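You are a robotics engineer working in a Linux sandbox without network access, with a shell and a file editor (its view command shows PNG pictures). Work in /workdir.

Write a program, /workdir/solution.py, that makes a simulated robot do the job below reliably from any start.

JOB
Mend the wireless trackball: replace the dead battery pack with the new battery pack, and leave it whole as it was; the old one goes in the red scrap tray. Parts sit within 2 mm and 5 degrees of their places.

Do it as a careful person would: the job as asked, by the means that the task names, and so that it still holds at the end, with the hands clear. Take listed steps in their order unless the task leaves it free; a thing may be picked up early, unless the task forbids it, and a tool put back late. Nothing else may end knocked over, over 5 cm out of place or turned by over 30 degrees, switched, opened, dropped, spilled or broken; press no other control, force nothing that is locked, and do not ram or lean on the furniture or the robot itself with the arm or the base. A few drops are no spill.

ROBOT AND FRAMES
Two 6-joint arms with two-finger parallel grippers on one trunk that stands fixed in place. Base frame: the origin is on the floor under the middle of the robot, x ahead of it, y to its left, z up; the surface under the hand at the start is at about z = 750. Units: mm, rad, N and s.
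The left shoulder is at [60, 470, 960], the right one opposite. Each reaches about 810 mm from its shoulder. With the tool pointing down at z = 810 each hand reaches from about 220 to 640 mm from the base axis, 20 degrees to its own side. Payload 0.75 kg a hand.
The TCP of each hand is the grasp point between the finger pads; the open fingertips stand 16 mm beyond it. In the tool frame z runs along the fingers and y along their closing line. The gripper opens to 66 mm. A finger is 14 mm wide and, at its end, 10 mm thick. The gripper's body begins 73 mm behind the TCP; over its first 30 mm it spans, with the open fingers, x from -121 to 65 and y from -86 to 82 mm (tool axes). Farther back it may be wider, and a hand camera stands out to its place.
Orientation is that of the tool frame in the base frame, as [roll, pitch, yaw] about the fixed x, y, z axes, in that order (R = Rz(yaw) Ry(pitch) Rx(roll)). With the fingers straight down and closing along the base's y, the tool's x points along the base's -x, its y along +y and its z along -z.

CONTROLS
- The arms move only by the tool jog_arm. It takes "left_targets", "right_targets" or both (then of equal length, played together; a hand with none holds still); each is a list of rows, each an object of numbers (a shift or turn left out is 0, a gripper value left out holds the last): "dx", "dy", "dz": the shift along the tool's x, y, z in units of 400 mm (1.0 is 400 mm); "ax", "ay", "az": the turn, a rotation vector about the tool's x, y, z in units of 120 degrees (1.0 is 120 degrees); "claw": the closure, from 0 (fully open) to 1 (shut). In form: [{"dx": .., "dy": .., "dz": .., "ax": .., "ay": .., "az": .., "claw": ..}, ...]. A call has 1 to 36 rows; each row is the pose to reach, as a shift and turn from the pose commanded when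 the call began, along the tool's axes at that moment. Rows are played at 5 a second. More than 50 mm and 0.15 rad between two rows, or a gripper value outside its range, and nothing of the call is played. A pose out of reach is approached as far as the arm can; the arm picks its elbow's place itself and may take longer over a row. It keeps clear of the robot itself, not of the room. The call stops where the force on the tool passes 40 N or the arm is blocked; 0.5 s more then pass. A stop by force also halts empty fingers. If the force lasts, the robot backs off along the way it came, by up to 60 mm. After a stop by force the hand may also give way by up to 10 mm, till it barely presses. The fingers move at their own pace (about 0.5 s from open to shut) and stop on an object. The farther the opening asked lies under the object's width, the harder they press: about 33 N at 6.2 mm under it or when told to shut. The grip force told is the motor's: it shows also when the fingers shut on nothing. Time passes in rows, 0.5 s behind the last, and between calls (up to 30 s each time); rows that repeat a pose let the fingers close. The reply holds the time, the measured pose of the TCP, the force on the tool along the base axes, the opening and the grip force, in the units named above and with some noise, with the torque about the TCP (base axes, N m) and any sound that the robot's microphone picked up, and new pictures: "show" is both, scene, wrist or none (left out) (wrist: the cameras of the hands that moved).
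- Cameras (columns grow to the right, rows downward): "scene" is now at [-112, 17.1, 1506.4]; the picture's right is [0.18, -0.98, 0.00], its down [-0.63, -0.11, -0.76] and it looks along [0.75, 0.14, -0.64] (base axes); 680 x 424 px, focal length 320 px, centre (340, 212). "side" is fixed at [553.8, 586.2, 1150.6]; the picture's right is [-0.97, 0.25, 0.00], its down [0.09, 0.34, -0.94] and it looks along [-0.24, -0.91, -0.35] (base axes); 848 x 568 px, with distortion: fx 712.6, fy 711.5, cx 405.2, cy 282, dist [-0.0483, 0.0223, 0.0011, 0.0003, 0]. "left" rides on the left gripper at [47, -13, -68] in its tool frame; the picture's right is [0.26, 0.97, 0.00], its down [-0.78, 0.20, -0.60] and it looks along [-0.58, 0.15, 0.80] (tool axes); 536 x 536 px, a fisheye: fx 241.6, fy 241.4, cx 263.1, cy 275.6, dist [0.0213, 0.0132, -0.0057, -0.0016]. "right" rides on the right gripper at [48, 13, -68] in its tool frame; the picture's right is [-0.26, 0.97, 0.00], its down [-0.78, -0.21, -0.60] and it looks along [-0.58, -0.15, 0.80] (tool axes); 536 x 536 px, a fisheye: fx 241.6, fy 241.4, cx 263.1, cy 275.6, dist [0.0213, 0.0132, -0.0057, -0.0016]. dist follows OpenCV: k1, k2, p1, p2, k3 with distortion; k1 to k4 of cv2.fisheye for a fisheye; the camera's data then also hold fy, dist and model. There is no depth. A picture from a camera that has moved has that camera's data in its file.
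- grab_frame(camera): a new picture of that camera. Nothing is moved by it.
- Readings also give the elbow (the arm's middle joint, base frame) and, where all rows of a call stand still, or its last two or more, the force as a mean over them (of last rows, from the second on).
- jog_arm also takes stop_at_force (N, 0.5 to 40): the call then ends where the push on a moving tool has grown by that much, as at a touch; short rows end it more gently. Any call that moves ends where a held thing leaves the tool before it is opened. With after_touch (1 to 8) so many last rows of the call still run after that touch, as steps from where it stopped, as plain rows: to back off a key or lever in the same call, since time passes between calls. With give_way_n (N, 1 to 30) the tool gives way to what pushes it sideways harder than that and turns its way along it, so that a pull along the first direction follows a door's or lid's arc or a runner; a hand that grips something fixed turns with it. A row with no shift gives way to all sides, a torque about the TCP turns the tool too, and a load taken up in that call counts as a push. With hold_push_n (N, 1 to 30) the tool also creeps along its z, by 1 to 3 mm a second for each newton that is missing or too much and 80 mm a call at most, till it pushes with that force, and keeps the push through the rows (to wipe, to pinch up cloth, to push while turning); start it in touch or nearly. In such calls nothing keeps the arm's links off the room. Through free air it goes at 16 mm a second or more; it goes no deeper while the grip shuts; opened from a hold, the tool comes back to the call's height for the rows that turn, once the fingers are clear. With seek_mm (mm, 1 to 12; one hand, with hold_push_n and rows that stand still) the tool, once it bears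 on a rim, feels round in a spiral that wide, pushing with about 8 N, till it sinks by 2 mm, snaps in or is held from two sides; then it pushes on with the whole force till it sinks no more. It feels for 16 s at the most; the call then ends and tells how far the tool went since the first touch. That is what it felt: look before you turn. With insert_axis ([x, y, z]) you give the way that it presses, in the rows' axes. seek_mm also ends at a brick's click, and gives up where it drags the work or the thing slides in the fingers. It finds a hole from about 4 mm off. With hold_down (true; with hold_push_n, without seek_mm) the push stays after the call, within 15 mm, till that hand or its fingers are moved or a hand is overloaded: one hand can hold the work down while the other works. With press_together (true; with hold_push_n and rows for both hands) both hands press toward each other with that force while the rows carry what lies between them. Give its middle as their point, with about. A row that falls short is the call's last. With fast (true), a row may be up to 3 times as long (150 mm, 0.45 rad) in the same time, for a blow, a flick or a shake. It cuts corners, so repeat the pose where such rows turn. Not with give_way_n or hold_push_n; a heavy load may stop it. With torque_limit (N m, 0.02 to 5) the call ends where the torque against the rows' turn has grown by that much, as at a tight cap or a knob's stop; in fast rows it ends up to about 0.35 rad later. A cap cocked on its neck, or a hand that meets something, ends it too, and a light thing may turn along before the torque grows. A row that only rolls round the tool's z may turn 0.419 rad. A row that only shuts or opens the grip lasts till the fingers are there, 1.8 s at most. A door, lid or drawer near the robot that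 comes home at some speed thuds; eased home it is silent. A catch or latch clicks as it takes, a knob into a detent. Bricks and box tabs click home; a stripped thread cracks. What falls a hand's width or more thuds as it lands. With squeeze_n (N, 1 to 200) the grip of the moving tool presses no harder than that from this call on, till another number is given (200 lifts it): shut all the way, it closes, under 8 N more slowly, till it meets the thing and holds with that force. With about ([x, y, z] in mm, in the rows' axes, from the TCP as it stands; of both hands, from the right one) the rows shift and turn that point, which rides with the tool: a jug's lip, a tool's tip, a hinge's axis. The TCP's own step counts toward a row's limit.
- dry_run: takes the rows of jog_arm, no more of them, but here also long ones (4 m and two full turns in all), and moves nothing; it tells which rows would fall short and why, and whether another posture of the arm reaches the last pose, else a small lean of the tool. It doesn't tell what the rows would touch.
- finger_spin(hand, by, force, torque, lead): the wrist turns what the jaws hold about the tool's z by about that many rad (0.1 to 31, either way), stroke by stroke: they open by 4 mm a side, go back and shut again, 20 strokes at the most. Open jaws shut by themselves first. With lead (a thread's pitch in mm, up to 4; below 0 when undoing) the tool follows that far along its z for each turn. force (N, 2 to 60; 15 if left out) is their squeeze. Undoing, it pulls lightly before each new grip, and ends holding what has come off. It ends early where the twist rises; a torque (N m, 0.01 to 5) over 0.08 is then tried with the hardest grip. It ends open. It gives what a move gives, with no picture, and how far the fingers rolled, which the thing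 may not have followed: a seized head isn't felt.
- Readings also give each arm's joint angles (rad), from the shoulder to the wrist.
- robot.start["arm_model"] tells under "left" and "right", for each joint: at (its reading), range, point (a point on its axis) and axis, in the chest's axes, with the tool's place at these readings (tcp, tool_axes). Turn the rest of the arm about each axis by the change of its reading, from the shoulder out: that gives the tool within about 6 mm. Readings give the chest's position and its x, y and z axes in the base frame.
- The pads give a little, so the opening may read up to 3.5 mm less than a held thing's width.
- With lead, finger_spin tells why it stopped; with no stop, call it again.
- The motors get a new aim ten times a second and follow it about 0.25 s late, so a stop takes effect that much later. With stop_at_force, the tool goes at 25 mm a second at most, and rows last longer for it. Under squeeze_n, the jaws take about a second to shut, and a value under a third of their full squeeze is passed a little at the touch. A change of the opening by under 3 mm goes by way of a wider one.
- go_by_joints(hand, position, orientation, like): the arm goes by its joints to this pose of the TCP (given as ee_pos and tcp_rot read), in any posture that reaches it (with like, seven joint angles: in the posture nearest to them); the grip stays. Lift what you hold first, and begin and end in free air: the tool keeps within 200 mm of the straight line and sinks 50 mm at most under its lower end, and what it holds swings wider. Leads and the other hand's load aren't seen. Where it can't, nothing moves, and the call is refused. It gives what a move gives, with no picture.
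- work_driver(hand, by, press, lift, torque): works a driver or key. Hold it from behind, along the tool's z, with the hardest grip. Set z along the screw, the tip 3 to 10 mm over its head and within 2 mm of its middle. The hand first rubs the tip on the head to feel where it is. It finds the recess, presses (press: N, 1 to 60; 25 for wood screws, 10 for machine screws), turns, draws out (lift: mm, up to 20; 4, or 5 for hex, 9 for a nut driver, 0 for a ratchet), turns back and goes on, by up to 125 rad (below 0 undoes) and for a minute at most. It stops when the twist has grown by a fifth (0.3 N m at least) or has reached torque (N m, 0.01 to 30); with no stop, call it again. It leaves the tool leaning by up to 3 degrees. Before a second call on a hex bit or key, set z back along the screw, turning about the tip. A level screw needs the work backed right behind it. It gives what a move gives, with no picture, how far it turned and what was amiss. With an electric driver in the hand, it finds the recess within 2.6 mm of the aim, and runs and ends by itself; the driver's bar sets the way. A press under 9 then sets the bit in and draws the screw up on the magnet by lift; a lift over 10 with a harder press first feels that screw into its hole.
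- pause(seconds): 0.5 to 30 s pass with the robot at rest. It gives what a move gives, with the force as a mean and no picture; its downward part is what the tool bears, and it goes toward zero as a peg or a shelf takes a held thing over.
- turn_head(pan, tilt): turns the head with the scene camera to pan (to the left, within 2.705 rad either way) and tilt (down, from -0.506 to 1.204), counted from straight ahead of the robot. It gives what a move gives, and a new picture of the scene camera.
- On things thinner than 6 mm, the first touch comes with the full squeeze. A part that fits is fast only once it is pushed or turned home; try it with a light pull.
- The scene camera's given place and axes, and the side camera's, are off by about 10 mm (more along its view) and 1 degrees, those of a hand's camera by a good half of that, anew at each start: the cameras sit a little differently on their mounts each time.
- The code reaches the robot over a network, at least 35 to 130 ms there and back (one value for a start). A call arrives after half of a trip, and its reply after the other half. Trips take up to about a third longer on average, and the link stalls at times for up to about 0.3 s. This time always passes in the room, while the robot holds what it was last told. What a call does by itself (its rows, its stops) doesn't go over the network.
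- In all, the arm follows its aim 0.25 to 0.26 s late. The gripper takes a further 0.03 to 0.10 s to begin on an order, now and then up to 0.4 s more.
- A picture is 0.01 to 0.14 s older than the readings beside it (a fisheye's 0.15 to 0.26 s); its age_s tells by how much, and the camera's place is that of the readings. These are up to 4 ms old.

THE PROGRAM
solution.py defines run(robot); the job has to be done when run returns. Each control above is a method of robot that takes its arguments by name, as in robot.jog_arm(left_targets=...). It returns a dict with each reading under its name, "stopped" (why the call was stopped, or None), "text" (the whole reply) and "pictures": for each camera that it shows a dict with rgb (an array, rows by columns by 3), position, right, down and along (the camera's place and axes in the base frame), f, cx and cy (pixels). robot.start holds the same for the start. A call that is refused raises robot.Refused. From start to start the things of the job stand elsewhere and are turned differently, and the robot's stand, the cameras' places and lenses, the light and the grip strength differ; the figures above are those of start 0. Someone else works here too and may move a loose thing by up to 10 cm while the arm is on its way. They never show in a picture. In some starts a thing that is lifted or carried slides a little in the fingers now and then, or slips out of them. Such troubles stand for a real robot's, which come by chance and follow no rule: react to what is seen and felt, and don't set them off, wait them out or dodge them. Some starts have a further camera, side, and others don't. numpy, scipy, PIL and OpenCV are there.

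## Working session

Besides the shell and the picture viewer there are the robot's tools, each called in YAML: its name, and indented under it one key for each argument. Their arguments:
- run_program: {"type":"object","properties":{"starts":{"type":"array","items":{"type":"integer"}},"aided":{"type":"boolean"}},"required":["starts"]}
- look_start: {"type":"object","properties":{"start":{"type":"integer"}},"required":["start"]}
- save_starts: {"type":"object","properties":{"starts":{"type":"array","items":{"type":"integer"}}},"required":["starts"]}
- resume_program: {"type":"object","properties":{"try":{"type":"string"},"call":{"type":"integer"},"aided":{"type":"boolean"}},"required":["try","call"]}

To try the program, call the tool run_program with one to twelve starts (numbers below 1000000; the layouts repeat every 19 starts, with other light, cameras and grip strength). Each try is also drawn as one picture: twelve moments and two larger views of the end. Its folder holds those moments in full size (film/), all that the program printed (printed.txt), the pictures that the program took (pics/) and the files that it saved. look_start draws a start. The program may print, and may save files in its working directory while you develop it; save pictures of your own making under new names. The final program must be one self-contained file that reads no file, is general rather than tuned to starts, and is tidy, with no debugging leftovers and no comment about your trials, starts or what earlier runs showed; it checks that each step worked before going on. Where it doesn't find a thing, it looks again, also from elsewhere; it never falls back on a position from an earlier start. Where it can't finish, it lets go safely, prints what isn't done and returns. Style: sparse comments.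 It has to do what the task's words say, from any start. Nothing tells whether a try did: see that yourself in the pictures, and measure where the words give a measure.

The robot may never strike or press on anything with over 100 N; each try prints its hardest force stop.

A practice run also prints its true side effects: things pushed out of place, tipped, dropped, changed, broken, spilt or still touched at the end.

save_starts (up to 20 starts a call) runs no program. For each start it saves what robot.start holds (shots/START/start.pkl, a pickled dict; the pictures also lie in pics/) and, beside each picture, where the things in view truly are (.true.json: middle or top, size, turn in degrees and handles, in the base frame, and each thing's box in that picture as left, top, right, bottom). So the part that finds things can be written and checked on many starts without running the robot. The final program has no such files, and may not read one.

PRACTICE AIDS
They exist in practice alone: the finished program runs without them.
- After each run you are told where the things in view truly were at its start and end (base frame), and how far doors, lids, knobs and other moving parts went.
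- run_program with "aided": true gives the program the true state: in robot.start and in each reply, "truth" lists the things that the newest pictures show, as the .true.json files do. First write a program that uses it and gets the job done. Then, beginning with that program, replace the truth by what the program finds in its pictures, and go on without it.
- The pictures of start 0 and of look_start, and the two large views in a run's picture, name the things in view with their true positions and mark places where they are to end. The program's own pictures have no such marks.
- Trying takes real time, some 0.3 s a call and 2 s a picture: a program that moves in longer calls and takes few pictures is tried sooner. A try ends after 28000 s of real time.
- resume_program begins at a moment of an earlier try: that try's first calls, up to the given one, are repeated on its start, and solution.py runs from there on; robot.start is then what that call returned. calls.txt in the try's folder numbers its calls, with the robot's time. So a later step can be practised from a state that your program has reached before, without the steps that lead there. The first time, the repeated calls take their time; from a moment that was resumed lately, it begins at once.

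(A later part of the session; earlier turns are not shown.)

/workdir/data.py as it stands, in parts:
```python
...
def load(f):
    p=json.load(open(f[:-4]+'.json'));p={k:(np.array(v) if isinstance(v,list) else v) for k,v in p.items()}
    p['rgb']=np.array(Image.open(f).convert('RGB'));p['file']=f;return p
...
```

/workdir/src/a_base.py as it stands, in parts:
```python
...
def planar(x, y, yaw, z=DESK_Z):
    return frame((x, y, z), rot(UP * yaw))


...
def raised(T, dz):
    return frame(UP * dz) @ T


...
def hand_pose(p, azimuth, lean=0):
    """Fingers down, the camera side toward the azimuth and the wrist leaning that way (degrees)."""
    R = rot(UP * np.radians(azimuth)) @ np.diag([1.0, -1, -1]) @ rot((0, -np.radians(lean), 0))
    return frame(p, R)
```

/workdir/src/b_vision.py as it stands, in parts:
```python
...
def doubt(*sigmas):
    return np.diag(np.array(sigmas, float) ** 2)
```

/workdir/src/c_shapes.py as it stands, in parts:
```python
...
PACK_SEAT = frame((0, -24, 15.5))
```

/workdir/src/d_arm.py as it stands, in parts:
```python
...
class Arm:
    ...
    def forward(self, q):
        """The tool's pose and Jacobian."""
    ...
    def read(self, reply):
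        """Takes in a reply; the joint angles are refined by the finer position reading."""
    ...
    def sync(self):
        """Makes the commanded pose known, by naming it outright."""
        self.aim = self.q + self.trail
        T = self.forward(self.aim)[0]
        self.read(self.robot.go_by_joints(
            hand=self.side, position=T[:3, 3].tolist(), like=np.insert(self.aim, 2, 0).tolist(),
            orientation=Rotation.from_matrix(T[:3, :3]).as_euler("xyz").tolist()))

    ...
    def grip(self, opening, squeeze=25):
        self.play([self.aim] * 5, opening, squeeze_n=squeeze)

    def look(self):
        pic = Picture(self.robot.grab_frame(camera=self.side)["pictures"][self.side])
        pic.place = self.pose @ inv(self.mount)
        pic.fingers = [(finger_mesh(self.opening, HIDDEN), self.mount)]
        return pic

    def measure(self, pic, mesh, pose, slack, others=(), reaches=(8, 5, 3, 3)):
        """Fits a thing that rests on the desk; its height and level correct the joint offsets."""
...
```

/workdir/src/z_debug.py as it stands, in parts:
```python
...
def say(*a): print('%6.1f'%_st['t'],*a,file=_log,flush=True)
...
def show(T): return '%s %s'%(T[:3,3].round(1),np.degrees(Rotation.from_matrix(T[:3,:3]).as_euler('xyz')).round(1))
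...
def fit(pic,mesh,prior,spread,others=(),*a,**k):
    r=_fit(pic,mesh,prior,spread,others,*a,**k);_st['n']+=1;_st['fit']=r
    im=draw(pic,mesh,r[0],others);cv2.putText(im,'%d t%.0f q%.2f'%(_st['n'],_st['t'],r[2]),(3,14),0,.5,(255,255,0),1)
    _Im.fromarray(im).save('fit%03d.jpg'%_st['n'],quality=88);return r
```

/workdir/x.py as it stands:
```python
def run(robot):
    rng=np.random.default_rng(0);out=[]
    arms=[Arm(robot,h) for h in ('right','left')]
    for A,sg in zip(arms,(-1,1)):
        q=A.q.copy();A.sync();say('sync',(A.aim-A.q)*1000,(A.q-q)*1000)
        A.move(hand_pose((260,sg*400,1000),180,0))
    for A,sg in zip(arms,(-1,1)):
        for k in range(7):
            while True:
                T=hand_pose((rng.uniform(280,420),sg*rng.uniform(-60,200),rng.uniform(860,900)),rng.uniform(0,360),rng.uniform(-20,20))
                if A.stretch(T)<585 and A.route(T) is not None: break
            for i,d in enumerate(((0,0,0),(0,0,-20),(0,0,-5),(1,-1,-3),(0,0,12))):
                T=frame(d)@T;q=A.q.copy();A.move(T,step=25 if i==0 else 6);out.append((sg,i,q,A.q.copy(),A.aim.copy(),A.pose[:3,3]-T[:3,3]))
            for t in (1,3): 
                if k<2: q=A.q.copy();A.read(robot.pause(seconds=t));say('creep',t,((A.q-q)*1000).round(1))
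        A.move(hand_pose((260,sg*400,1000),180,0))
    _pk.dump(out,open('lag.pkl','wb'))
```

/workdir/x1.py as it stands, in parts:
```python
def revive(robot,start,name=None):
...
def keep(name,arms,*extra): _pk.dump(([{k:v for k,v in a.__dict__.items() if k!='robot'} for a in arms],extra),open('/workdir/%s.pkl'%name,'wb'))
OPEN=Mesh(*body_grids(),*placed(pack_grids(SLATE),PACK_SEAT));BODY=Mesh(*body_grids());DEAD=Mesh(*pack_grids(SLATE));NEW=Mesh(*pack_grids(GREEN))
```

```bash
cd /workdir && ls && cat build.sh && cat src/a_base.py src/b_vision.py
```

```text
__pycache__
ba.py
build.sh
data.py
data_left.txt
data_right.txt
dev.py
eye.py
fing.py
fit1.py
fit2.py
fit3.py
fit4.py
fit5.py
fit6.py
lib.py
m1.pkl
m2.pkl
mont.py
parts.py
pics
rl.sh
runs
shots
solution.py
src
start0
state1.pkl
state2.pkl
state3.pkl
state4.pkl
summ.py
t_match.py
tbmodel.py
v
views.pkl
views_all.pkl
views_open.pkl
vis.py
x.py
x1.py
zoom.py
#!/bin/sh
# build.sh x.py : parts + debug + experiment ; build.sh : parts + debug ; build.sh final : parts only
cd /workdir
if [ "$1" = final ]; then cat src/[a-y]_*.py > solution.py; else cat src/[a-z]_*.py $1 > solution.py; fi
python3 -m py_compile solution.py
"""Replace the trackball's battery pack: one hand works, the other holds the body down."""
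import cv2
import numpy as np
from numpy.linalg import inv, norm
from scipy import ndimage
from scipy.interpolate import CubicSpline, LinearNDInterpolator
from scipy.spatial.transform import Rotation

DESK_Z = 750.0
UP = np.array([0.0, 0.0, 1.0])


class Trouble(Exception):
    """A step did not work out."""


# ---------------------------------------------------------------- frames

def rot(w):
    return cv2.Rodrigues(np.array(w, float))[0]


def rotvec(T):
    return Rotation.from_matrix(T[:3, :3]).as_rotvec()


def frame(p=(0, 0, 0), R=np.eye(3)):
    T = np.eye(4)
    T[:3, :3], T[:3, 3] = R, p
    return T


def twist(x):
    return frame(x[:3], rot(x[3:]))


def untwist(T):
    return np.r_[T[:3, 3], rotvec(T)]


def apply(T, points):
    return np.asarray(points, float) @ T[:3, :3].T + T[:3, 3]


def unit(v):
    return v / np.maximum(norm(v, axis=-1, keepdims=True), 1e-12)


def between(a, b):
    """The shortest turn that takes direction a to direction b."""
    return rot(unit(np.cross(a, b)) * np.arctan2(norm(np.cross(a, b)), a @ b))


def planar(x, y, yaw, z=DESK_Z):
    return frame((x, y, z), rot(UP * yaw))


def heading(T):
    return np.arctan2(T[1, 0] - T[0, 1], T[0, 0] + T[1, 1])


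def raised(T, dz):
    return frame(UP * dz) @ T


def wrap(angle):
    return (angle + np.pi) % (2 * np.pi) - np.pi


def hand_pose(p, azimuth, lean=0):
    """Fingers down, the camera side toward the azimuth and the wrist leaning that way (degrees)."""
    R = rot(UP * np.radians(azimuth)) @ np.diag([1.0, -1, -1]) @ rot((0, -np.radians(lean), 0))
    return frame(p, R)


# ---------------------------------------------------------------- pictures

DESK, ORANGE, GREY, BLACK, BLUE, GREEN, LABEL, SLATE, RED, HIDDEN = range(10)
# Lightness, red over blue, and greenness as log ratios to the desk, and their spreads.
TINT = np.array([[0, 0, 0], [-.35, .9, .02], [.2, -.1, .01], [-.95, -.1, -.01], [-.7, -.82, -.155],
                 [-.75, -.1, .42], [.25, -.07, .05], [-.4, -.05, 0], [-.8, .72, -.33], [0, 0, 0]])
SPREAD = np.array([[.3, .06, .015], [.22, .16, .035], [.25, .06, .015], [.25, .1, .02], [.25, .2, .035],
                   [.3, .07, .1], [.2, .06, .03], [.35, .08, .02], [.25, .15, .07], [1, 1, 1]])
TO_TINT = np.array([[1 / 3, 1, -.5], [1 / 3, 0, 1], [1 / 3, -1, -.5]], np.float32)


def tint(rgb):
    return np.log(rgb + 6) @ TO_TINT


class Picture:
    def __init__(self, data):
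        self.rgb = data["rgb"].astype(np.float32)
        self.f = np.array([data["f"], data.get("fy", data["f"])])
        self.centre = np.array([data["cx"], data["cy"]]) - .5
        self.fisheye = data["dist"] if data.get("model") == "fisheye" else None
        axes = np.array([data["right"], data["down"], data["along"]]).T
        self.place = frame(data["position"], Rotation.from_matrix(axes).as_matrix())
        self.fingers = []

    def bend(self, angle):
        return angle * np.polyval([*self.fisheye[::-1], 1], angle ** 2)

    def project(self, points):
        side, depth = points[..., :2], points[..., 2:]
        if self.fisheye is None:
            return side / np.maximum(depth, 1e-3) * self.f + self.centre
        return unit(side) * self.bend(np.arctan2(norm(side, axis=-1, keepdims=True), depth)) * self.f + self.centre

    def rays(self, pixels):
        side = (pixels - self.centre) / self.f
        radius = norm(side, axis=-1, keepdims=True)
        angle = np.arctan(radius)
        if self.fisheye is not None:
            for _ in range(6):
                angle = np.minimum(angle + radius - self.bend(angle), 1.4)
        return np.concatenate([unit(side) * np.sin(angle), np.cos(angle)], -1)

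    def on_level(self, pixels, z):
        rays = self.rays(pixels) @ self.place[:3, :3].T
        return self.place[:3, 3] + rays * (z - self.place[2, 3]) / np.minimum(rays[..., 2:], -1e-3)

    def pixels(self, points):
        return self.project(apply(inv(self.place), points))

    def sample(self, pixels):
        grid = pixels.astype(np.float32).reshape(len(pixels), -1, 2)
        return cv2.remap(self.rgb, grid, None, cv2.INTER_LINEAR).reshape(*pixels.shape[:-1], 3)

    def inside(self, pixels):
        size = np.array(self.rgb.shape[1::-1])
        ok = ((pixels > 2) & (pixels < size - 3)).all(-1)
        return ok if self.fisheye is None else ok & (norm(pixels - self.centre, axis=-1) < .49 * size[0])


class Mesh:
    """A coloured surface, made from grids of points."""

    def __init__(self, *grids):
        points, faces, colours, count = [], [], [], 0
        for grid, colour in grids:
            index = count + np.arange(grid.size // 3).reshape(grid.shape[:2])
            count += index.size
            a, b, c, d = index[:-1, :-1], index[:-1, 1:], index[1:, 1:], index[1:, :-1]
            points.append(grid.reshape(-1, 3))
            faces += [np.stack(corners, -1).reshape(-1, 3) for corners in ((a, b, c), (a, c, d))]
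            colours += [np.broadcast_to(colour, a.shape).ravel()] * 2
        self.points = np.vstack(points)
        _, first, same = np.unique(self.points.round(3) + 0.0, axis=0, return_index=True, return_inverse=True)
        faces = first[same.ravel()][np.vstack(faces)]
        proper = (faces != np.roll(faces, 1, 1)).all(1)
        self.faces, self.colours = faces[proper], np.concatenate(colours)[proper]
        edges = np.sort(np.stack([self.faces, np.roll(self.faces, -1, 1)], -1).reshape(-1, 2), 1)
        self.edges, one, which = np.unique(edges, axis=0, return_index=True, return_inverse=True)
        other = one.copy()
        other[which.ravel()] = np.arange(len(edges))
        self.sides = np.stack([one, other], 1) // 3


def cast(scene, rays):
    """Colour and distance of what each ray meets first; scene holds (mesh, pose in the camera's frame)."""
    distance, colour = np.full(len(rays), 1e4), np.full(len(rays), DESK)
    for mesh, T in scene:
        a, b, c = apply(T, mesh.points)[mesh.faces].transpose(1, 0, 2)
        normal = np.cross(b - a, c - a)
        offset = (normal * a).sum(1)
        front = np.flatnonzero(offset < 0)
        hit = np.ones((len(rays), len(front)), bool)
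        for p, q in ((a, b), (b, c), (c, a)):
            hit &= rays.astype(np.float32) @ unit(np.cross(p[front], q[front])).T.astype(np.float32) <= 1e-7
        ray, face = np.nonzero(hit)
        face = front[face]
        far = offset[face] / np.minimum((rays[ray] * normal[face]).sum(1), -1e-9)
        np.minimum.at(distance, ray, far)
        first = far <= distance[ray]
        colour[ray[first]] = mesh.colours[face[first]]
    return colour, distance


def outline(pic, mesh, T, others=(), gap=2.5):
    """The mesh's visible colour borders: model points, normals in the picture, the colours on both sides."""
    points = apply(T, mesh.points)
    a, b, c = points[mesh.faces].transpose(1, 0, 2)
    front = ((np.cross(b - a, c - a) * a).sum(1) < 0)[mesh.sides]
    colours = mesh.colours[mesh.sides]
    border = (front[:, 0] != front[:, 1]) | (colours[:, 0] != colours[:, 1]) | (mesh.sides[:, 0] == mesh.sides[:, 1])
    a, b = points[mesh.edges[front.any(1) & border].T]
    run = np.r_[0, np.cumsum(np.minimum(norm(pic.project(b) - pic.project(a), axis=1), 150) + 1e-6)]
    at = np.interp(np.arange(0, run[-1], gap), run, np.arange(len(run)))
    a, b = a[at.astype(int)], b[at.astype(int)]
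    points = a + (b - a) * (at % 1)[:, None]
    pixels = pic.project(points)
    normals = unit(pic.project(points + 1e-3 * (b - a)) - pixels)[:, ::-1] * [1, -1]
    probes = np.vstack([pixels + k * normals for k in (-2, -.15, .15, 2)])
    colour, distance = (v.reshape(4, -1) for v in cast([(mesh, T), *others], pic.rays(probes)))
    ok = (colour[1] != colour[2]) & (colour[0] == colour[1]) & (colour[2] == colour[3]) & (colour != HIDDEN).all(0)
    ok &= (distance[1:3].min(0) > norm(points, axis=1) - 5) & pic.inside(pixels)
    return apply(inv(T), points[ok]), normals[ok], colour[1:3, ok]


def match(pic, pixels, normals, colours, reach):
    """How far along each normal the expected colour step lies, and how well it shows."""
    along = np.arange(-reach - 3, reach + 3.1, .5)
    line = pixels[:, None] + along[:, None] * normals[:, None]
    aside = normals[:, None, ::-1] * [.8, -.8]
    rgb = (pic.sample(line) + pic.sample(line + aside) + pic.sample(line - aside)) / 3
    tints = ndimage.uniform_filter1d(tint(rgb), 3, 1)
    step, sharp = tints[:, 10:-2] - tints[:, 2:-10], tints[:, 8:-4] - tints[:, 4:-8]
    want, spread = (TINT[colours[1]] - TINT[colours[0]])[:, None], np.hypot(*SPREAD[colours])[:, None]
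    like = np.exp(-(((step - want) / spread) ** 2).sum(2) / 12)
    share = (step * want / spread ** 2).sum(2) / ((want / spread) ** 2).sum(2)
    size = norm(sharp / [.4, .3, .12], axis=2)
    score = like * np.clip(2 * share, 0, 1) * size / (size + .5) * pic.inside(line[:, :-12]) * pic.inside(line[:, 12:])
    best = (score * (1 - .3 * abs(along[6:-6]) / reach)).argmax(1)
    rows = np.arange(len(pixels))
    window = rgb[rows[:, None], best[:, None] + np.arange(13)]
    low = window[:, :3].mean(1, keepdims=True)
    rise = window[:, -3:].mean(1, keepdims=True) - low
    mix = ((window - low) * rise).sum(2) / ((rise ** 2).sum(2) + 1)
    fine = (.5 - np.clip(mix[:, 2:-2], 0, 1)).sum(1) / 2
    return along[6:-6][best] + fine, np.clip((score[rows, best] - .1) / .5, 0, 1)


def fit(pic, mesh, prior, spread, others=(), reaches=(8, 5, 3, 3), start=None):
    """The mesh's pose in the camera's frame, its covariance, and the share of the outline that was found."""
    T, stiff = prior if start is None else start, inv(spread)
    for reach in reaches:
        points, normals, colours = outline(pic, mesh, T, others)
        if len(points) < 12:
            return T, spread, 0.0
        pixels = pic.project(apply(T, points))
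        shift, trust = match(pic, pixels, normals, colours, reach)
        goal = (pixels * normals).sum(1) + shift
        for scale in reach * np.array([.5, .35, .25, .2]):
            seen = apply(T, points)
            now = (pic.project(seen) * normals).sum(1)
            slope = np.stack([(pic.project(seen + .01 * axis) * normals).sum(1) - now for axis in T[:3, :3].T], 1) * 100
            slope = np.hstack([slope, np.cross(points, slope)])
            weight = trust / (1 + ((goal - now) / scale) ** 2) ** 2 / (1 + scale ** 2)
            posterior = inv(slope.T @ (slope * weight[:, None]) + stiff)
            T = T @ twist(posterior @ (slope.T @ (weight * (goal - now)) - stiff @ untwist(inv(prior) @ T)))
    clear = norm((TINT[colours[1]] - TINT[colours[0]]) / np.hypot(*SPREAD[colours]), axis=1) > 2
    return T, posterior, ((abs(goal - now) < 1.2) & (trust > .15))[clear].sum() / (clear.sum() + 5)


def doubt(*sigmas):
    return np.diag(np.array(sigmas, float) ** 2)
```

```bash
cd /workdir && cat src/c_shapes.py src/d_arm.py src/z_debug.py && cat x1.py && cat lib.py data.py
```

```text
# ---------------------------------------------------------------- shapes (mm; y points toward the ball)

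DECK = 10.2


def footprint(angle, share=1.0):
    c, s = np.cos(angle), np.sin(angle)
    power = np.where(s > 0, 4.15, 3.016)
    k = share / (abs(c) ** power + abs(s) ** power) ** (1 / power)
    return k * c * 27.82 * np.polyval([-.062, .136, .134, -.111, 1], k * s), k * s * 61


def dome(first, last):
    angle, rise = np.linspace(first, last, 25)[None], np.linspace(0, np.pi / 2, 10)[:, None]
    s = np.sin(angle)
    p, q = 3.33 - np.where(s > 0, .382, .635) * s * s, 3.469 + np.where(s > 0, .193, .446) * s * s
    k = 1.0
    for _ in range(12):
        k = k / ((k * abs(np.cos(rise))) ** p + (k * np.sin(rise)) ** q) ** (2 / (p + q))
    x, y = footprint(angle, k * np.cos(rise))
    height = CubicSpline(np.linspace(-61, 61, 7), [11.8, 24.94, 28.45, 29.23, 24.42, 17.25, 11.7])(y)
    grid = np.stack([x, y, DECK + .01 + height * k * np.sin(rise)], -1)
    return grid, np.vstack([grid[:, 0], grid[-2::-1, -1]])


def oblong(a, b, z, radius=0.0):
    angle = np.radians(np.repeat([0, 90, 180, 270], 3) + np.tile([0, 45, 90], 4))
    corner = np.repeat([[1, 1], [-1, 1], [-1, -1], [1, -1]], 3, 0) * [a - radius, b - radius]
    ring = np.c_[corner + radius * np.c_[np.cos(angle), np.sin(angle)], np.full(12, z)]
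    return np.vstack([ring, ring[:1]])


def middle(ring):
    return ring * 0 + ring[:-1].mean(0)


def body_grids():
    x, y = footprint(np.linspace(0, 2 * np.pi, 49))
    out = unit(np.c_[np.gradient(y), -np.gradient(x)])
    out[[0, -1]] = 1, 0
    slab = [np.c_[np.c_[x, y] + out * grow, 0 * x + z] for grow, z in ((-.5, 0), (.1, 1.4), (.1, 9.15), (-.4, DECK))]
    shell, wall = (part + [0, .5, 0] * (1 - part[..., 1:2] / 61) for part in dome(0, np.pi))
    top = LinearNDInterpolator(shell[..., :2].reshape(-1, 2), shell[..., 2].ravel())
    around = np.linspace(0, 2 * np.pi, 29)

    def ball(e):
        return [0, 27.44, 26.75] + 17.21 * np.stack([np.cos(e) * np.cos(around), np.cos(e) * np.sin(around), np.sin(e)], -1)

    low = 0 * around + .4
    for _ in range(8):
        low = (low + np.arcsin((top(ball(low)[:, :2]) - 26.6) / 17.21)) / 2
    bay = np.array([oblong(16.5, 21.5, 10, 2), oblong(16.5, 21.5, 13, 2), oblong(12.3, 17.3, 10.3, 1)]) - [0, 24, 0]
    return [(np.array([*slab, middle(slab[-1])]), BLACK), (bay, BLACK), (shell, GREY),
            (np.array([wall, wall * [0, 1, 0] + UP * DECK]), GREY),
            (ball(low + (np.pi / 2 - low) * np.linspace(0, 1, 8)[:, None]), BLUE)]


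def cover_grids():
    shell, wall = dome(np.pi, 2 * np.pi)
    notch, mouth = (np.clip(part, [-19, -48, 0], [19, 0, 23]) for part in (wall, shell[0]))
    back = notch - [0, 48, 0]
    grids = shell, np.array([wall, notch, back, back * [0, 1, 0] + UP * DECK]), np.array([mouth, shell[0]])
    return [(grid - COVER_SEAT[:3, 3], ORANGE) for grid in grids]


def pack_grids(colour):
    rings = [oblong(12 - inset, 17 - inset, z, 1.6 - inset)
             for inset, z in ((1.58, -7), (.47, -6.53), (0, -5.42), (0, 5.42), (.47, 6.53), (1.58, 7))]
    label = oblong(10.7, 15.35, 7.05)
    arrow = np.array([[6.1, 5.8, 7.1], [0, 13.7, 7.1], [-6.1, 5.8, 7.1], [6.1, 5.8, 7.1]])
    return [(np.array([middle(rings[0]), *rings, middle(rings[-1])]), colour),
            (np.array([label, middle(label)]), LABEL), (np.array([arrow, middle(arrow)]), BLACK)]


def tray_grids():
    rings = [oblong(42.5, 50, 0, 8), oblong(42.5, 50, 19, 8), oblong(39.5, 47, 19, 5), oblong(39.5, 47, 4, 5)]
    return [(np.array([*rings, middle(rings[-1])]), RED)]


def finger_mesh(opening, colour):
    w = opening / 2
    tip = np.array([[7.56, w, 16], [7.4, w + 2.07, 16], [-2.38, w + 2.07, 16], [-2.38, w, 16], [7.56, w, 16]])
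    knee = np.array([[16.7, w + 3.9, -25], [15.9, w + 19.2, -25], [-16.9, w + 19.2, -25], [-16.9, w + 3.9, -25],
                     [16.7, w + 3.9, -25]])
    grid = np.array([knee + (knee - tip) * .6, knee, tip, middle(tip)])
    return Mesh(*[((grid * [1, s, 1])[:, ::s], np.array([[HIDDEN], [colour], [colour]])) for s in (1, -1)])


def placed(grids, T):
    return [(apply(T, grid), colour) for grid, colour in grids]


COVER_SEAT = frame((0, -28, DECK + 12))
PACK_SEAT = frame((0, -24, 15.5))

# ---------------------------------------------------------------- arms

JOINTS = [0, 1, 3, 4, 5, 6]
WIDEST = 66.0
LEVEL = [2, 3, 4]


class Arm:
    """One arm with its camera. Poses are the joint readings plus offsets learnt from things standing on the desk."""

    def __init__(self, robot, side):
        self.robot, self.side = robot, side
        start, model = robot.start, robot.start["arm_model"][side]
        chest = frame(start["chest position"], np.array(start["chest axes"]).T)
        self.zero, self.limits = np.array(model["at"])[JOINTS], np.array(model["range"])[JOINTS]
        self.pivots = apply(chest, model["point"])[JOINTS]
        self.axes = unit(np.array(model["axis"])[JOINTS] @ chest[:3, :3].T)
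        self.tool = chest @ frame(model["tcp"], Rotation.from_matrix(np.array(model["tool_axes"]).T).as_matrix())
        self.wrist = apply(inv(self.tool), self.pivots[4]) * UP
        self.bias, self.unsure = np.zeros(6), doubt(.01, .015, .02, .05, .05, .03)
        self.lag = np.array([[-2, -32, -10, -4, -3, -4], [2, 12, 10, 4, 3, 4]]) / 1000
        self.q = np.array(start[side + "_joint angles"])[JOINTS]
        self.read(start)
        self.aim, self.trail = self.q.copy(), np.zeros(6)
        self.clicked = False
        self.mount = self.find_mount(Picture(start["pictures"][side]))

    def find_mount(self, pic):
        """The tool's pose in the camera's frame, from where the fingers show."""
        nominal, mesh = inv(pic.place) @ self.forward(self.q)[0], finger_mesh(WIDEST, BLACK)
        points, normals, colours = outline(pic, mesh, nominal, gap=5)
        outward = 4 * normals * np.where(colours[0] == BLACK, 1, -1)[:, None]
        shifts = np.mgrid[-18:19:2, -18:19:2, -18:19:2].reshape(3, -1).T
        pixels = pic.project(apply(nominal, points + shifts[:, None]))
        outside, inside = (np.log(pic.sample(pixels + s * outward).max(-1) + 10) for s in (1, -1))
        score = np.clip(outside - inside, -.7, .7).mean(1) - 2e-4 * (shifts ** 2).sum(1)
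        start = nominal @ frame(shifts[score.argmax()])
        return fit(pic, mesh, nominal, doubt(8, 8, 8, .006, .006, .006), start=start)[0]

    def forward(self, q):
        """The tool's pose and Jacobian."""
        R, shift, axes, pivots = np.eye(3), np.zeros(3), [], []
        for axis, pivot, angle in zip(self.axes, self.pivots, q - self.zero):
            axes.append(R @ axis)
            pivots.append(R @ pivot + shift)
            R = R @ rot(axis * angle)
            shift = pivots[-1] - R @ pivot
        T = frame(shift, R) @ self.tool
        return T, np.vstack([np.cross(axes, T[:3, 3] - pivots).T, np.transpose(axes)])

    def solve(self, goal, q):
        """The joint readings near q that put the tool at the goal, or None."""
        q = q.copy()
        for _ in range(25):
            T, jacobian = self.forward(q + self.bias)
            step = np.linalg.solve(jacobian, np.r_[goal[:3, 3] - T[:3, 3], rotvec(goal @ inv(T))])
            q += step * min(1, .3 / max(abs(step).max(), 1e-9))
            if abs(step).max() < 1e-4:
                free = (q > self.limits[:, 0] + .06).all() and (q < self.limits[:, 1] - .06).all()
                return q if free and q[2] > .25 and q[4] > .2 else None
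        return None

    def stretch(self, T):
        return norm(apply(T, self.wrist) - self.pivots[1])

    @property
    def pose(self):
        return self.forward(self.q + self.bias)[0]

    def read(self, reply):
        """Takes in a reply; the joint angles are refined by the finer position reading."""
        q = np.array(reply[self.side + "_joint angles"])[JOINTS]
        T, jacobian = self.forward(q)
        turned = Rotation.from_euler("xyz", reply[self.side + "_tcp_rot"]).as_matrix() @ T[:3, :3].T
        error = np.r_[reply[self.side + "_ee_pos"] - T[:3, 3], rotvec(turned)]
        weighted = jacobian.T * np.repeat([6e-5, 1], 3)
        q += np.linalg.solve(weighted @ jacobian + np.eye(6), weighted @ error)
        self.unsure = self.unsure + doubt(1, 1, 1, 2, 2, 2) * (4e-5 * min(norm(q - self.q), 1) + 1e-6)
        self.q, self.opening = q, reply[self.side + "_opening"]
        self.force = np.array(reply.get(self.side + "_mean force", reply[self.side + "_ft_force"]))
        self.clicked = "click" in reply["text"].lower() if "text" in reply else False

    def sync(self):
        """Makes the commanded pose known, by naming it outright."""
        self.aim = self.q + self.trail
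        T = self.forward(self.aim)[0]
        self.read(self.robot.go_by_joints(
            hand=self.side, position=T[:3, 3].tolist(), like=np.insert(self.aim, 2, 0).tolist(),
            orientation=Rotation.from_matrix(T[:3, :3]).as_euler("xyz").tolist()))

    def play(self, aims, opening=None, **options):
        """Sends joint aims as rows, with more rows between them where a step would be too long."""
        steps = [self.aim]
        for aim in aims:
            last = steps[-1]
            change = untwist(inv(self.forward(last)[0]) @ self.forward(aim)[0])
            count = int(max(norm(change[:3]) / 42, norm(change[3:]) / .135)) + 1
            steps += [last + (aim - last) * (i + 1) / count for i in range(count)]
        for first in range(1, len(steps), 36):
            back, rows = inv(self.forward(self.aim)[0]), []
            for self.aim in steps[first:first + 36]:
                change = untwist(back @ self.forward(self.aim)[0]) / np.repeat([400, np.radians(120)], 3)
                rows.append(dict(zip(("dx", "dy", "dz", "ax", "ay", "az"), change.tolist())))
                if opening is not None:
                    rows[-1]["claw"] = float(1 - opening / WIDEST)
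            reply = self.robot.jog_arm(**{self.side + "_targets": rows}, **options)
            self.read(reply)
            if reply["stopped"]:
                self.trail = np.zeros(6)
                self.sync()
                raise Trouble(f"the {self.side} arm was stopped: {reply['stopped']}")

    def route(self, goal, step=25, begin=None):
        """Joint readings along a straight line to the goal, rolling whichever way the wrist allows, or None."""
        begin = self.q if begin is None else begin
        ends = self.forward(begin + self.bias)[0], goal
        leans = [rotvec(between(-UP, T[:3, 2])) for T in ends]
        yaws = [np.arctan2(*(rot(-lean) @ T[:3, 0])[1::-1]) for lean, T in zip(leans, ends)]
        short = wrap(yaws[1] - yaws[0])
        for turn in (short, short - np.copysign(2 * np.pi, short)):
            shift, tip = goal[:3, 3] - ends[0][:3, 3], leans[1] - leans[0]
            count = int(max(norm(shift) / step, np.hypot(turn, norm(tip)) / .125)) + 1
            path = [begin]
            for share in np.arange(1, count + 1) / count:
                R = rot(leans[0] + share * tip) @ hand_pose(0, np.degrees(yaws[0] + share * turn))[:3, :3]
                q = self.solve(frame(ends[0][:3, 3] + share * shift, R), path[-1])
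                if q is None or abs(q - path[-1]).max() > .45:
                    break
                path.append(q)
            else:
                return path
        return None

    def move(self, goal, step=25, free=True, **options):
        """Goes straight to the goal, aiming ahead of each joint by its friction, which free moves measure anew."""
        path = self.route(goal, step)
        if path is None:
            raise Trouble(f"the {self.side} hand cannot reach {goal[:3, 3].round()}")
        aims, run = [], np.zeros(6)
        self.trail = np.clip(self.aim - self.q, *self.lag)
        for before, after in zip(path, path[1:]):
            change = after - before
            run = np.where(change * run > 0, run + change, change)
            self.trail = np.where(abs(run) > 6e-4, np.where(run > 0, self.lag[1], self.lag[0]), self.trail)
            aims.append(after + self.trail)
        self.play(aims + aims[-1:] * 2, **options)
        if free:
            for way, moved in enumerate((run < -.006, run > .006)):
                self.lag[way] += .7 * moved * np.clip(self.aim - self.q - self.lag[way], -.008, .008)

    def grip(self, opening, squeeze=25):
        self.play([self.aim] * 5, opening, squeeze_n=squeeze)

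    def look(self):
        pic = Picture(self.robot.grab_frame(camera=self.side)["pictures"][self.side])
        pic.place = self.pose @ inv(self.mount)
        pic.fingers = [(finger_mesh(self.opening, HIDDEN), self.mount)]
        return pic

    def measure(self, pic, mesh, pose, slack, others=(), reaches=(8, 5, 3, 3)):
        """Fits a thing that rests on the desk; its height and level correct the joint offsets."""
        T, jacobian = self.forward(self.q + self.bias)
        lever = np.cross(jacobian[3:].T, pose[:3, 3] - T[:3, 3]).T
        effect = -np.vstack([jacobian[:3] + lever, jacobian[3:]])[LEVEL]
        spread = doubt(slack, slack, .3, .008, .008, slack / 60)
        spread[2:5, 2:5] += effect @ self.unsure @ effect.T
        axes = np.kron(np.eye(2), pose[:3, :3])
        prior = inv(pic.place) @ pose
        seen, posterior, share = fit(pic, mesh, prior, axes.T @ spread @ axes, [*pic.fingers, *others], reaches)
        if share < .45:
            return None
        gain = self.unsure @ effect.T @ inv(spread[2:5, 2:5])
        self.bias = self.bias + gain @ (axes @ untwist(inv(prior) @ seen))[LEVEL]
        self.unsure = self.unsure - gain @ (spread - axes @ posterior @ axes.T)[2:5, 2:5] @ gain.T
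        pic.place = self.pose @ inv(self.mount)
        found = pic.place @ seen
        return frame((*found[:2, 3], pose[2, 3]), rot(UP * heading(found @ inv(pose))) @ pose[:3, :3])



# ---------------------------------------------------------------- debug
import pickle as _pk
from PIL import Image as _Im
np.set_printoptions(precision=2,suppress=True,linewidth=200)
_log=open('log.txt','w');_st=dict(t=0,n=0,fit=None,calls=0)
def say(*a): print('%6.1f'%_st['t'],*a,file=_log,flush=True)
def deg(T): return np.degrees(rotvec(T))
def show(T): return '%s %s'%(T[:3,3].round(1),np.degrees(Rotation.from_matrix(T[:3,:3]).as_euler('xyz')).round(1))
def _wrap(cls,name,after):
    f=getattr(cls,name)
    def g(*a,**k):
        r=f(*a,**k);after(r,*a,**k);return r
    setattr(cls,name,g)
def _read(r,s,reply):
    _st['t']=reply['clock'];_st['reply']=reply
    ex=[(k,reply[k]) for k in reply if not k.startswith(('left','right','chest','head ')) and k not in ('clock','stopped','text','pictures','truth','arm_model')]
    if ex or reply.get('stopped'): say('   !!',ex,reply.get('stopped'))
    if 'click' in reply.get('text','').lower() and not ex: say('   !! text',[l for l in reply['text'].split('\n') if 'click' in l.lower()])
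_wrap(Arm,'read',_read)
def _move(r,s,goal,*a,**k):
    say('move',s.side[0],s.pose[:3,3].round(1),'err',(s.pose[:3,3]-goal[:3,3]).round(1),deg(s.pose@inv(goal)).round(1),'F',s.force.round(),'op',s.opening,'lag',((s.aim-s.q)*1000).round().astype(int))
_wrap(Arm,'move',_move)
_wrap(Arm,'grip',lambda r,s,*a,**k:say('grip',s.side[0],a,s.opening,s.pose[:3,3].round(1)))
_wrap(Arm,'measure',lambda r,s,*a,**k:say('   measure',s.side[0],None if r is None else show(r),'q %.2f'%_st['fit'][2],'#%d'%_st['n'],'bias',(s.bias*1000).round().astype(int)))
_fit=fit
def draw(pic,mesh,T,others,S=320):
    P,n,c=outline(pic,mesh,T,others);u=pic.project(apply(T,P));U=pic.project(apply(T,mesh.points))
    m=(U.min(0)+U.max(0))/2;h=min((U.max(0)-U.min(0)).max()/2+15,300);k=S/2/h
    M=np.array([[k,0,-k*(m[0]-h)],[0,k,-k*(m[1]-h)]]);im=cv2.warpAffine(pic.rgb.astype(np.uint8),M,(S,S),flags=cv2.INTER_CUBIC)
    if len(u)>1:
        for a,e,g in zip(u,*match(pic,u,n,c,3)): cv2.circle(im,tuple(int(round(v*16)) for v in M@[*a,1]),12,(0,255,0) if g>.15 and abs(e)<1.2 else (255,0,255),-1,cv2.LINE_AA,4)
    return im
def fit(pic,mesh,prior,spread,others=(),*a,**k):
    r=_fit(pic,mesh,prior,spread,others,*a,**k);_st['n']+=1;_st['fit']=r
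    im=draw(pic,mesh,r[0],others);cv2.putText(im,'%d t%.0f q%.2f'%(_st['n'],_st['t'],r[2]),(3,14),0,.5,(255,255,0),1)
    _Im.fromarray(im).save('fit%03d.jpg'%_st['n'],quality=88);return r
def revive(robot,start,name=None):
    s0=_pk.load(open('/workdir/shots/%d/start.pkl'%start,'rb'));now=robot.pause(seconds=.5)
    class R: pass
    f=R();f.start=s0;arms=[Arm(f,h) for h in ('right','left')]
    st=_pk.load(open('/workdir/%s.pkl'%name,'rb')) if name else None
    for i,a in enumerate(arms):
        a.robot=robot
        if st: a.__dict__.update(st[0][i])
        a.read(now)
        if not st: a.aim=a.q.copy()
    return (*arms,*(st[1] if st else ()))
def keep(name,arms,*extra): _pk.dump(([{k:v for k,v in a.__dict__.items() if k!='robot'} for a in arms],extra),open('/workdir/%s.pkl'%name,'wb'))
OPEN=Mesh(*body_grids(),*placed(pack_grids(SLATE),PACK_SEAT));BODY=Mesh(*body_grids());DEAD=Mesh(*pack_grids(SLATE));NEW=Mesh(*pack_grids(GREEN))
import pickle,glob,sys,time,json
exec(''.join(open(f).read() for f in sorted(glob.glob('/workdir/src/[a-y]_*.py'))))
np.set_printoptions(precision=2,suppress=True,linewidth=200)
def fake(i):
    class R: pass
    f=R();f.start=pickle.load(open('/workdir/shots/%d/start.pkl'%i,'rb'));return f
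import json,glob,numpy as np
from PIL import Image
def load(f):
    p=json.load(open(f[:-4]+'.json'));p={k:(np.array(v) if isinstance(v,list) else v) for k,v in p.items()}
    p['rgb']=np.array(Image.open(f).convert('RGB'));p['file']=f;return p
def true(i):
    th={}
    for f in glob.glob(f'/workdir/shots/{i}/pics/*.true.json'):
        for t in json.load(open(f))['things']: th[t['name']]=t
    return th
```

View /workdir/start0/pics/000_scene.png

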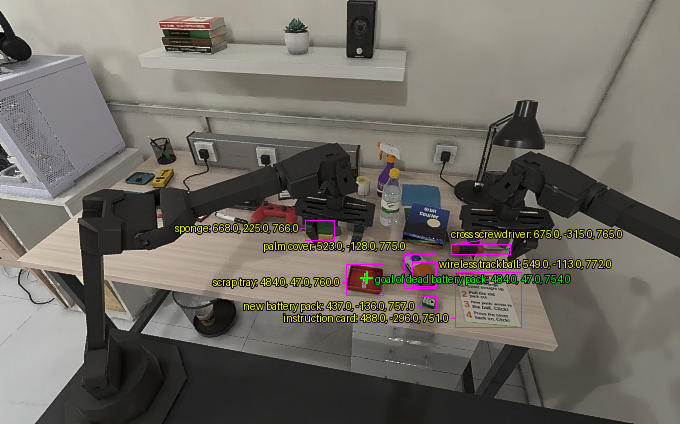

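```bash
cd /workdir && cat x.py; ls runs; ls runs/016_start*/; tail -40 runs/016_start*/log.txt; tail -12 runs/013_start2/calls.txt; cat mont.py zoom.py rl.sh; ls v | head -50
```

```text
def run(robot):
    rng=np.random.default_rng(0);out=[]
    arms=[Arm(robot,h) for h in ('right','left')]
    for A,sg in zip(arms,(-1,1)):
        q=A.q.copy();A.sync();say('sync',(A.aim-A.q)*1000,(A.q-q)*1000)
        A.move(hand_pose((260,sg*400,1000),180,0))
    for A,sg in zip(arms,(-1,1)):
        for k in range(7):
            while True:
                T=hand_pose((rng.uniform(280,420),sg*rng.uniform(-60,200),rng.uniform(860,900)),rng.uniform(0,360),rng.uniform(-20,20))
                if A.stretch(T)<585 and A.route(T) is not None: break
            for i,d in enumerate(((0,0,0),(0,0,-20),(0,0,-5),(1,-1,-3),(0,0,12))):
                T=frame(d)@T;q=A.q.copy();A.move(T,step=25 if i==0 else 6);out.append((sg,i,q,A.q.copy(),A.aim.copy(),A.pose[:3,3]-T[:3,3]))
            for t in (1,3): 
                if k<2: q=A.q.copy();A.read(robot.pause(seconds=t));say('creep',t,((A.q-q)*1000).round(1))
        A.move(hand_pose((260,sg*400,1000),180,0))
    _pk.dump(out,open('lag.pkl','wb'))
002_start2
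003_start2
003_start3
004_start2
005_start2
006_start2
007_start2
008_start2
009_start2
010_start2
011_start2
012_start2
013_start2
014_start2
015_start2
016_start11
016_start2
016_start5
runs/016_start11/:
calls.txt
film
film.png
fit001.jpg
fit002.jpg
lag.pkl
log.txt
pics
printed.txt
solution.py

runs/016_start2/:
calls.txt
film
film.png
fit001.jpg
fit002.jpg
lag.pkl
log.txt
pics
printed.txt
solution.py

runs/016_start5/:
calls.txt
film
film.png
fit001.jpg
fit002.jpg
lag.pkl
log.txt
pics
printed.txt
solution.py
122 197.4 s jog_arm
123 198.6 s jog_arm
124 198.7 s grab_frame
125 201.5 s jog_arm
126 202.7 s jog_arm
127 202.9 s grab_frame
128 206.9 s jog_arm
129 208.2 s jog_arm
130 208.3 s grab_frame
131 212.4 s jog_arm
132 213.7 s jog_arm
133 213.8 s grab_frame
import sys
from PIL import Image, ImageDraw
def mont(files,out,cols=3,crop=None,scale=1.0):
    ims=[]
    for f in files:
        im=Image.open(f).convert('RGB') if isinstance(f,str) else Image.fromarray(f)
        if crop: im=im.crop(crop)
        if scale!=1: im=im.resize((int(im.width*scale),int(im.height*scale)),Image.BICUBIC)
        if isinstance(f,str): ImageDraw.Draw(im).text((3,3),f.split('/')[-1],fill=(255,255,0))
        ims.append(im)
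    w=max(i.width for i in ims);h=max(i.height for i in ims)
    W=Image.new('RGB',(w*min(cols,len(ims)),h*((len(ims)+cols-1)//cols)))
    for j,im in enumerate(ims): W.paste(im,(j%cols*w,j//cols*h))
    W.save(out)
if __name__=='__main__':
    import argparse
    a=argparse.ArgumentParser();a.add_argument('f',nargs='+');a.add_argument('-o',default='v/a.png');a.add_argument('-c',type=int,default=3);a.add_argument('-s',type=float,default=1);a.add_argument('-k',default=None)
    a=a.parse_args();mont(a.f,a.o,a.c,tuple(map(int,a.k.split(','))) if a.k else None,a.s)
import sys,numpy as np,cv2
from PIL import Image
from mont import mont
def zoom(f,cx,cy,h,g=.5,S=480):
    im=np.array(Image.open(f).convert('RGB'));k=S/(2*h)
    im=cv2.warpAffine(im,np.array([[k,0,-k*(cx-h)],[0,k,-k*(cy-h)]]),(S,S),flags=cv2.INTER_CUBIC)
    return np.clip(255*(im/255.)**g*(1.25 if g<.7 else 1),0,255).astype(np.uint8)
#!/bin/bash
ls -dt /workdir/runs/* | head -${1:-1}
a.png
b.png
scenes0.png
scenes12.png
scenes18.png
scenes6.pngtail: option used in invalid context -- 4
```

```bash
cd /workdir && python3 - <<'E'
s=open('src/d_arm.py').read()
s=s.replace("self.lag = np.array([[-2, -32, -10, -4, -3, -4], [2, 12, 10, 4, 3, 4]]) / 1000","self.lag = np.array([[-1.7, -46, -12, -1.3, -4.5, -2], [1.7, -6, 2, 1.3, 2.5, 2]]) / 1000")
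s=s.replace('''    def move(self, goal, step=25, free=True, **options):''','''    def lags(self, q):
        """How far each joint's aim is from its reading, going down and going up; the shoulder's grows with its load."""
        lever = abs(self.forward(q)[1][2, 1]) - 500
        return self.lag - np.outer([7.5e-5, 3.5e-5], [0, lever, 0, 0, 0, 0])

    def move(self, goal, step=25, free=True, **options):''')
s=s.replace('''        self.trail = np.clip(self.aim - self.q, *self.lag)
        for before, after in zip(path, path[1:]):
            change = after - before
            run = np.where(change * run > 0, run + change, change)
            self.trail = np.where(abs(run) > 6e-4, np.where(run > 0, self.lag[1], self.lag[0]), self.trail)
''','''        self.trail = np.clip(self.aim - self.q, *self.lags(self.q))
        for before, after in zip(path, path[1:]):
            change, lags = after - before, self.lags(after)
            run = np.where(change * run > 0, run + change, change)
            self.trail = np.where(abs(run) > 6e-4, np.where(run > 0, lags[1], lags[0]), self.trail)
''')
s=s.replace("np.clip(self.aim - self.q - self.lag[way], -.008, .008)","np.clip(self.aim - self.q - lags[way], -.008, .008)")
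open('src/d_arm.py','w').write(s)
E
cat x1.py > x.py; cat >> x.py <<'E'
def run(robot):
    A,B=revive(robot,2)
    A.trail=A.lags(A.q).mean(0);A.sync()
    body=planar(395,-10,0)
    A.move(hand_pose((394,-45,860),90),opening=40)
    for k in range(2): body=A.measure(A.look(),OPEN,body,6)
    A.move(body@hand_pose((0,-26.6,70),90),step=8)
    for k in range(1): body=A.measure(A.look(),OPEN,body,3)
    A.move(body@hand_pose((0,-26.6,46),90),step=6)
    body=A.measure(A.look(),OPEN,body,2)
    A.move(body@hand_pose((0,-26.6,31.5),90),step=4)
    body=A.measure(A.look(),OPEN,body,2)
    say('rel',show(inv(body)@A.pose))
    A.grip(0,25)
    b2=A.measure(A.look(),OPEN,body,2)
    keep('s1',(A,B),body)
    A.move(raised(A.pose,14),step=3,free=False)
    pic=A.look()
    T,c,q=fit(pic,BODY,inv(pic.place)@body,doubt(3,3,8,.1,.1,.05),pic.fingers);say('body',show(pic.place@T),q)
    T,c,q=fit(pic,DEAD,inv(pic.place)@raised(body@PACK_SEAT,12),doubt(3,3,3,.05,.05,.05),pic.fingers);say('pack',show(pic.place@T),q)
E
./build.sh x.py
```

```text
(no output)
```

resume_program:
  try: "013_start2"
  call: 133

```text
start 2: the program ran to its end; ended at 237 s after 15 calls; force stops 0; side effects: tb dead is still touched; picture: runs/017_start2/film.png
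truly, at the start (base frame, mm): wireless trackball middle [401.0, 5.0, 772.0], turned -91.0 degrees; new battery pack middle [318.0, 109.0, 757.0], turned -27.0 degrees; palm cover middle [370.0, 6.0, 775.0], turned -91.0 degrees; red scrap tray top [390.0, -135.0, 754.0], turned -90.0 degrees; scrap tray middle [390.0, -135.0, 760.0], turned -90.0 degrees; instruction card middle [432.0, -303.0, 751.0], turned -91.0 degrees; lid middle [670.0, 45.0, 960.0], turned -90.0 degrees; cross screwdriver middle [575.0, -265.0, 765.0], turned -76.0 degrees; game case middle [650.0, -86.0, 785.0], turned -101.0 degrees; game case middle [650.0, -83.0, 771.0], turned -84.0 degrees; water bottle middle [670.0, 45.0, 856.0], turned -90.0 degrees; game case middle [650.0, -80.0, 757.0], turned -95.0 degrees; mug middle [610.0, 145.0, 797.0], turned -150.0 degrees
truly, at the end (base frame, mm): wireless trackball middle [397.0, 4.0, 784.0], turned -1.0 degrees; new battery pack middle [318.0, 109.0, 757.0], turned -27.0 degrees; palm cover middle [483.0, -73.0, 764.0], turned 2.0 degrees; dead battery pack middle [397.0, -21.0, 778.0], turned -1.0 degrees; red scrap tray top [390.0, -135.0, 754.0], turned -90.0 degrees; scrap tray middle [390.0, -135.0, 760.0], turned -90.0 degrees; game case middle [650.0, -86.0, 785.0], turned -101.0 degrees; game case middle [650.0, -83.0, 771.0], turned -84.0 degrees; game case middle [650.0, -80.0, 757.0], turned -95.0 degrees; instruction card middle [432.0, -303.0, 751.0], turned -91.0 degrees; mug middle [610.0, 145.0, 797.0], turned -150.0 degrees; water bottle middle [670.0, 45.0, 856.0], turned -90.0 degrees; cross screwdriver middle [575.0, -265.0, 765.0], turned -76.0 degrees; lid middle [670.0, 45.0, 960.0], turned -90.0 degrees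; sponge middle [568.0, 275.0, 766.0]; top pedestal drawer middle [593.0, -80.0, 503.0], slid to 0.0 (shut 0.0, open 455.0)
truly, parts that move: top pedestal drawer slides from 0 (shut) to 455 (open) mm: 0 at the start, 0 to 0 on the way, 0 at the end
```

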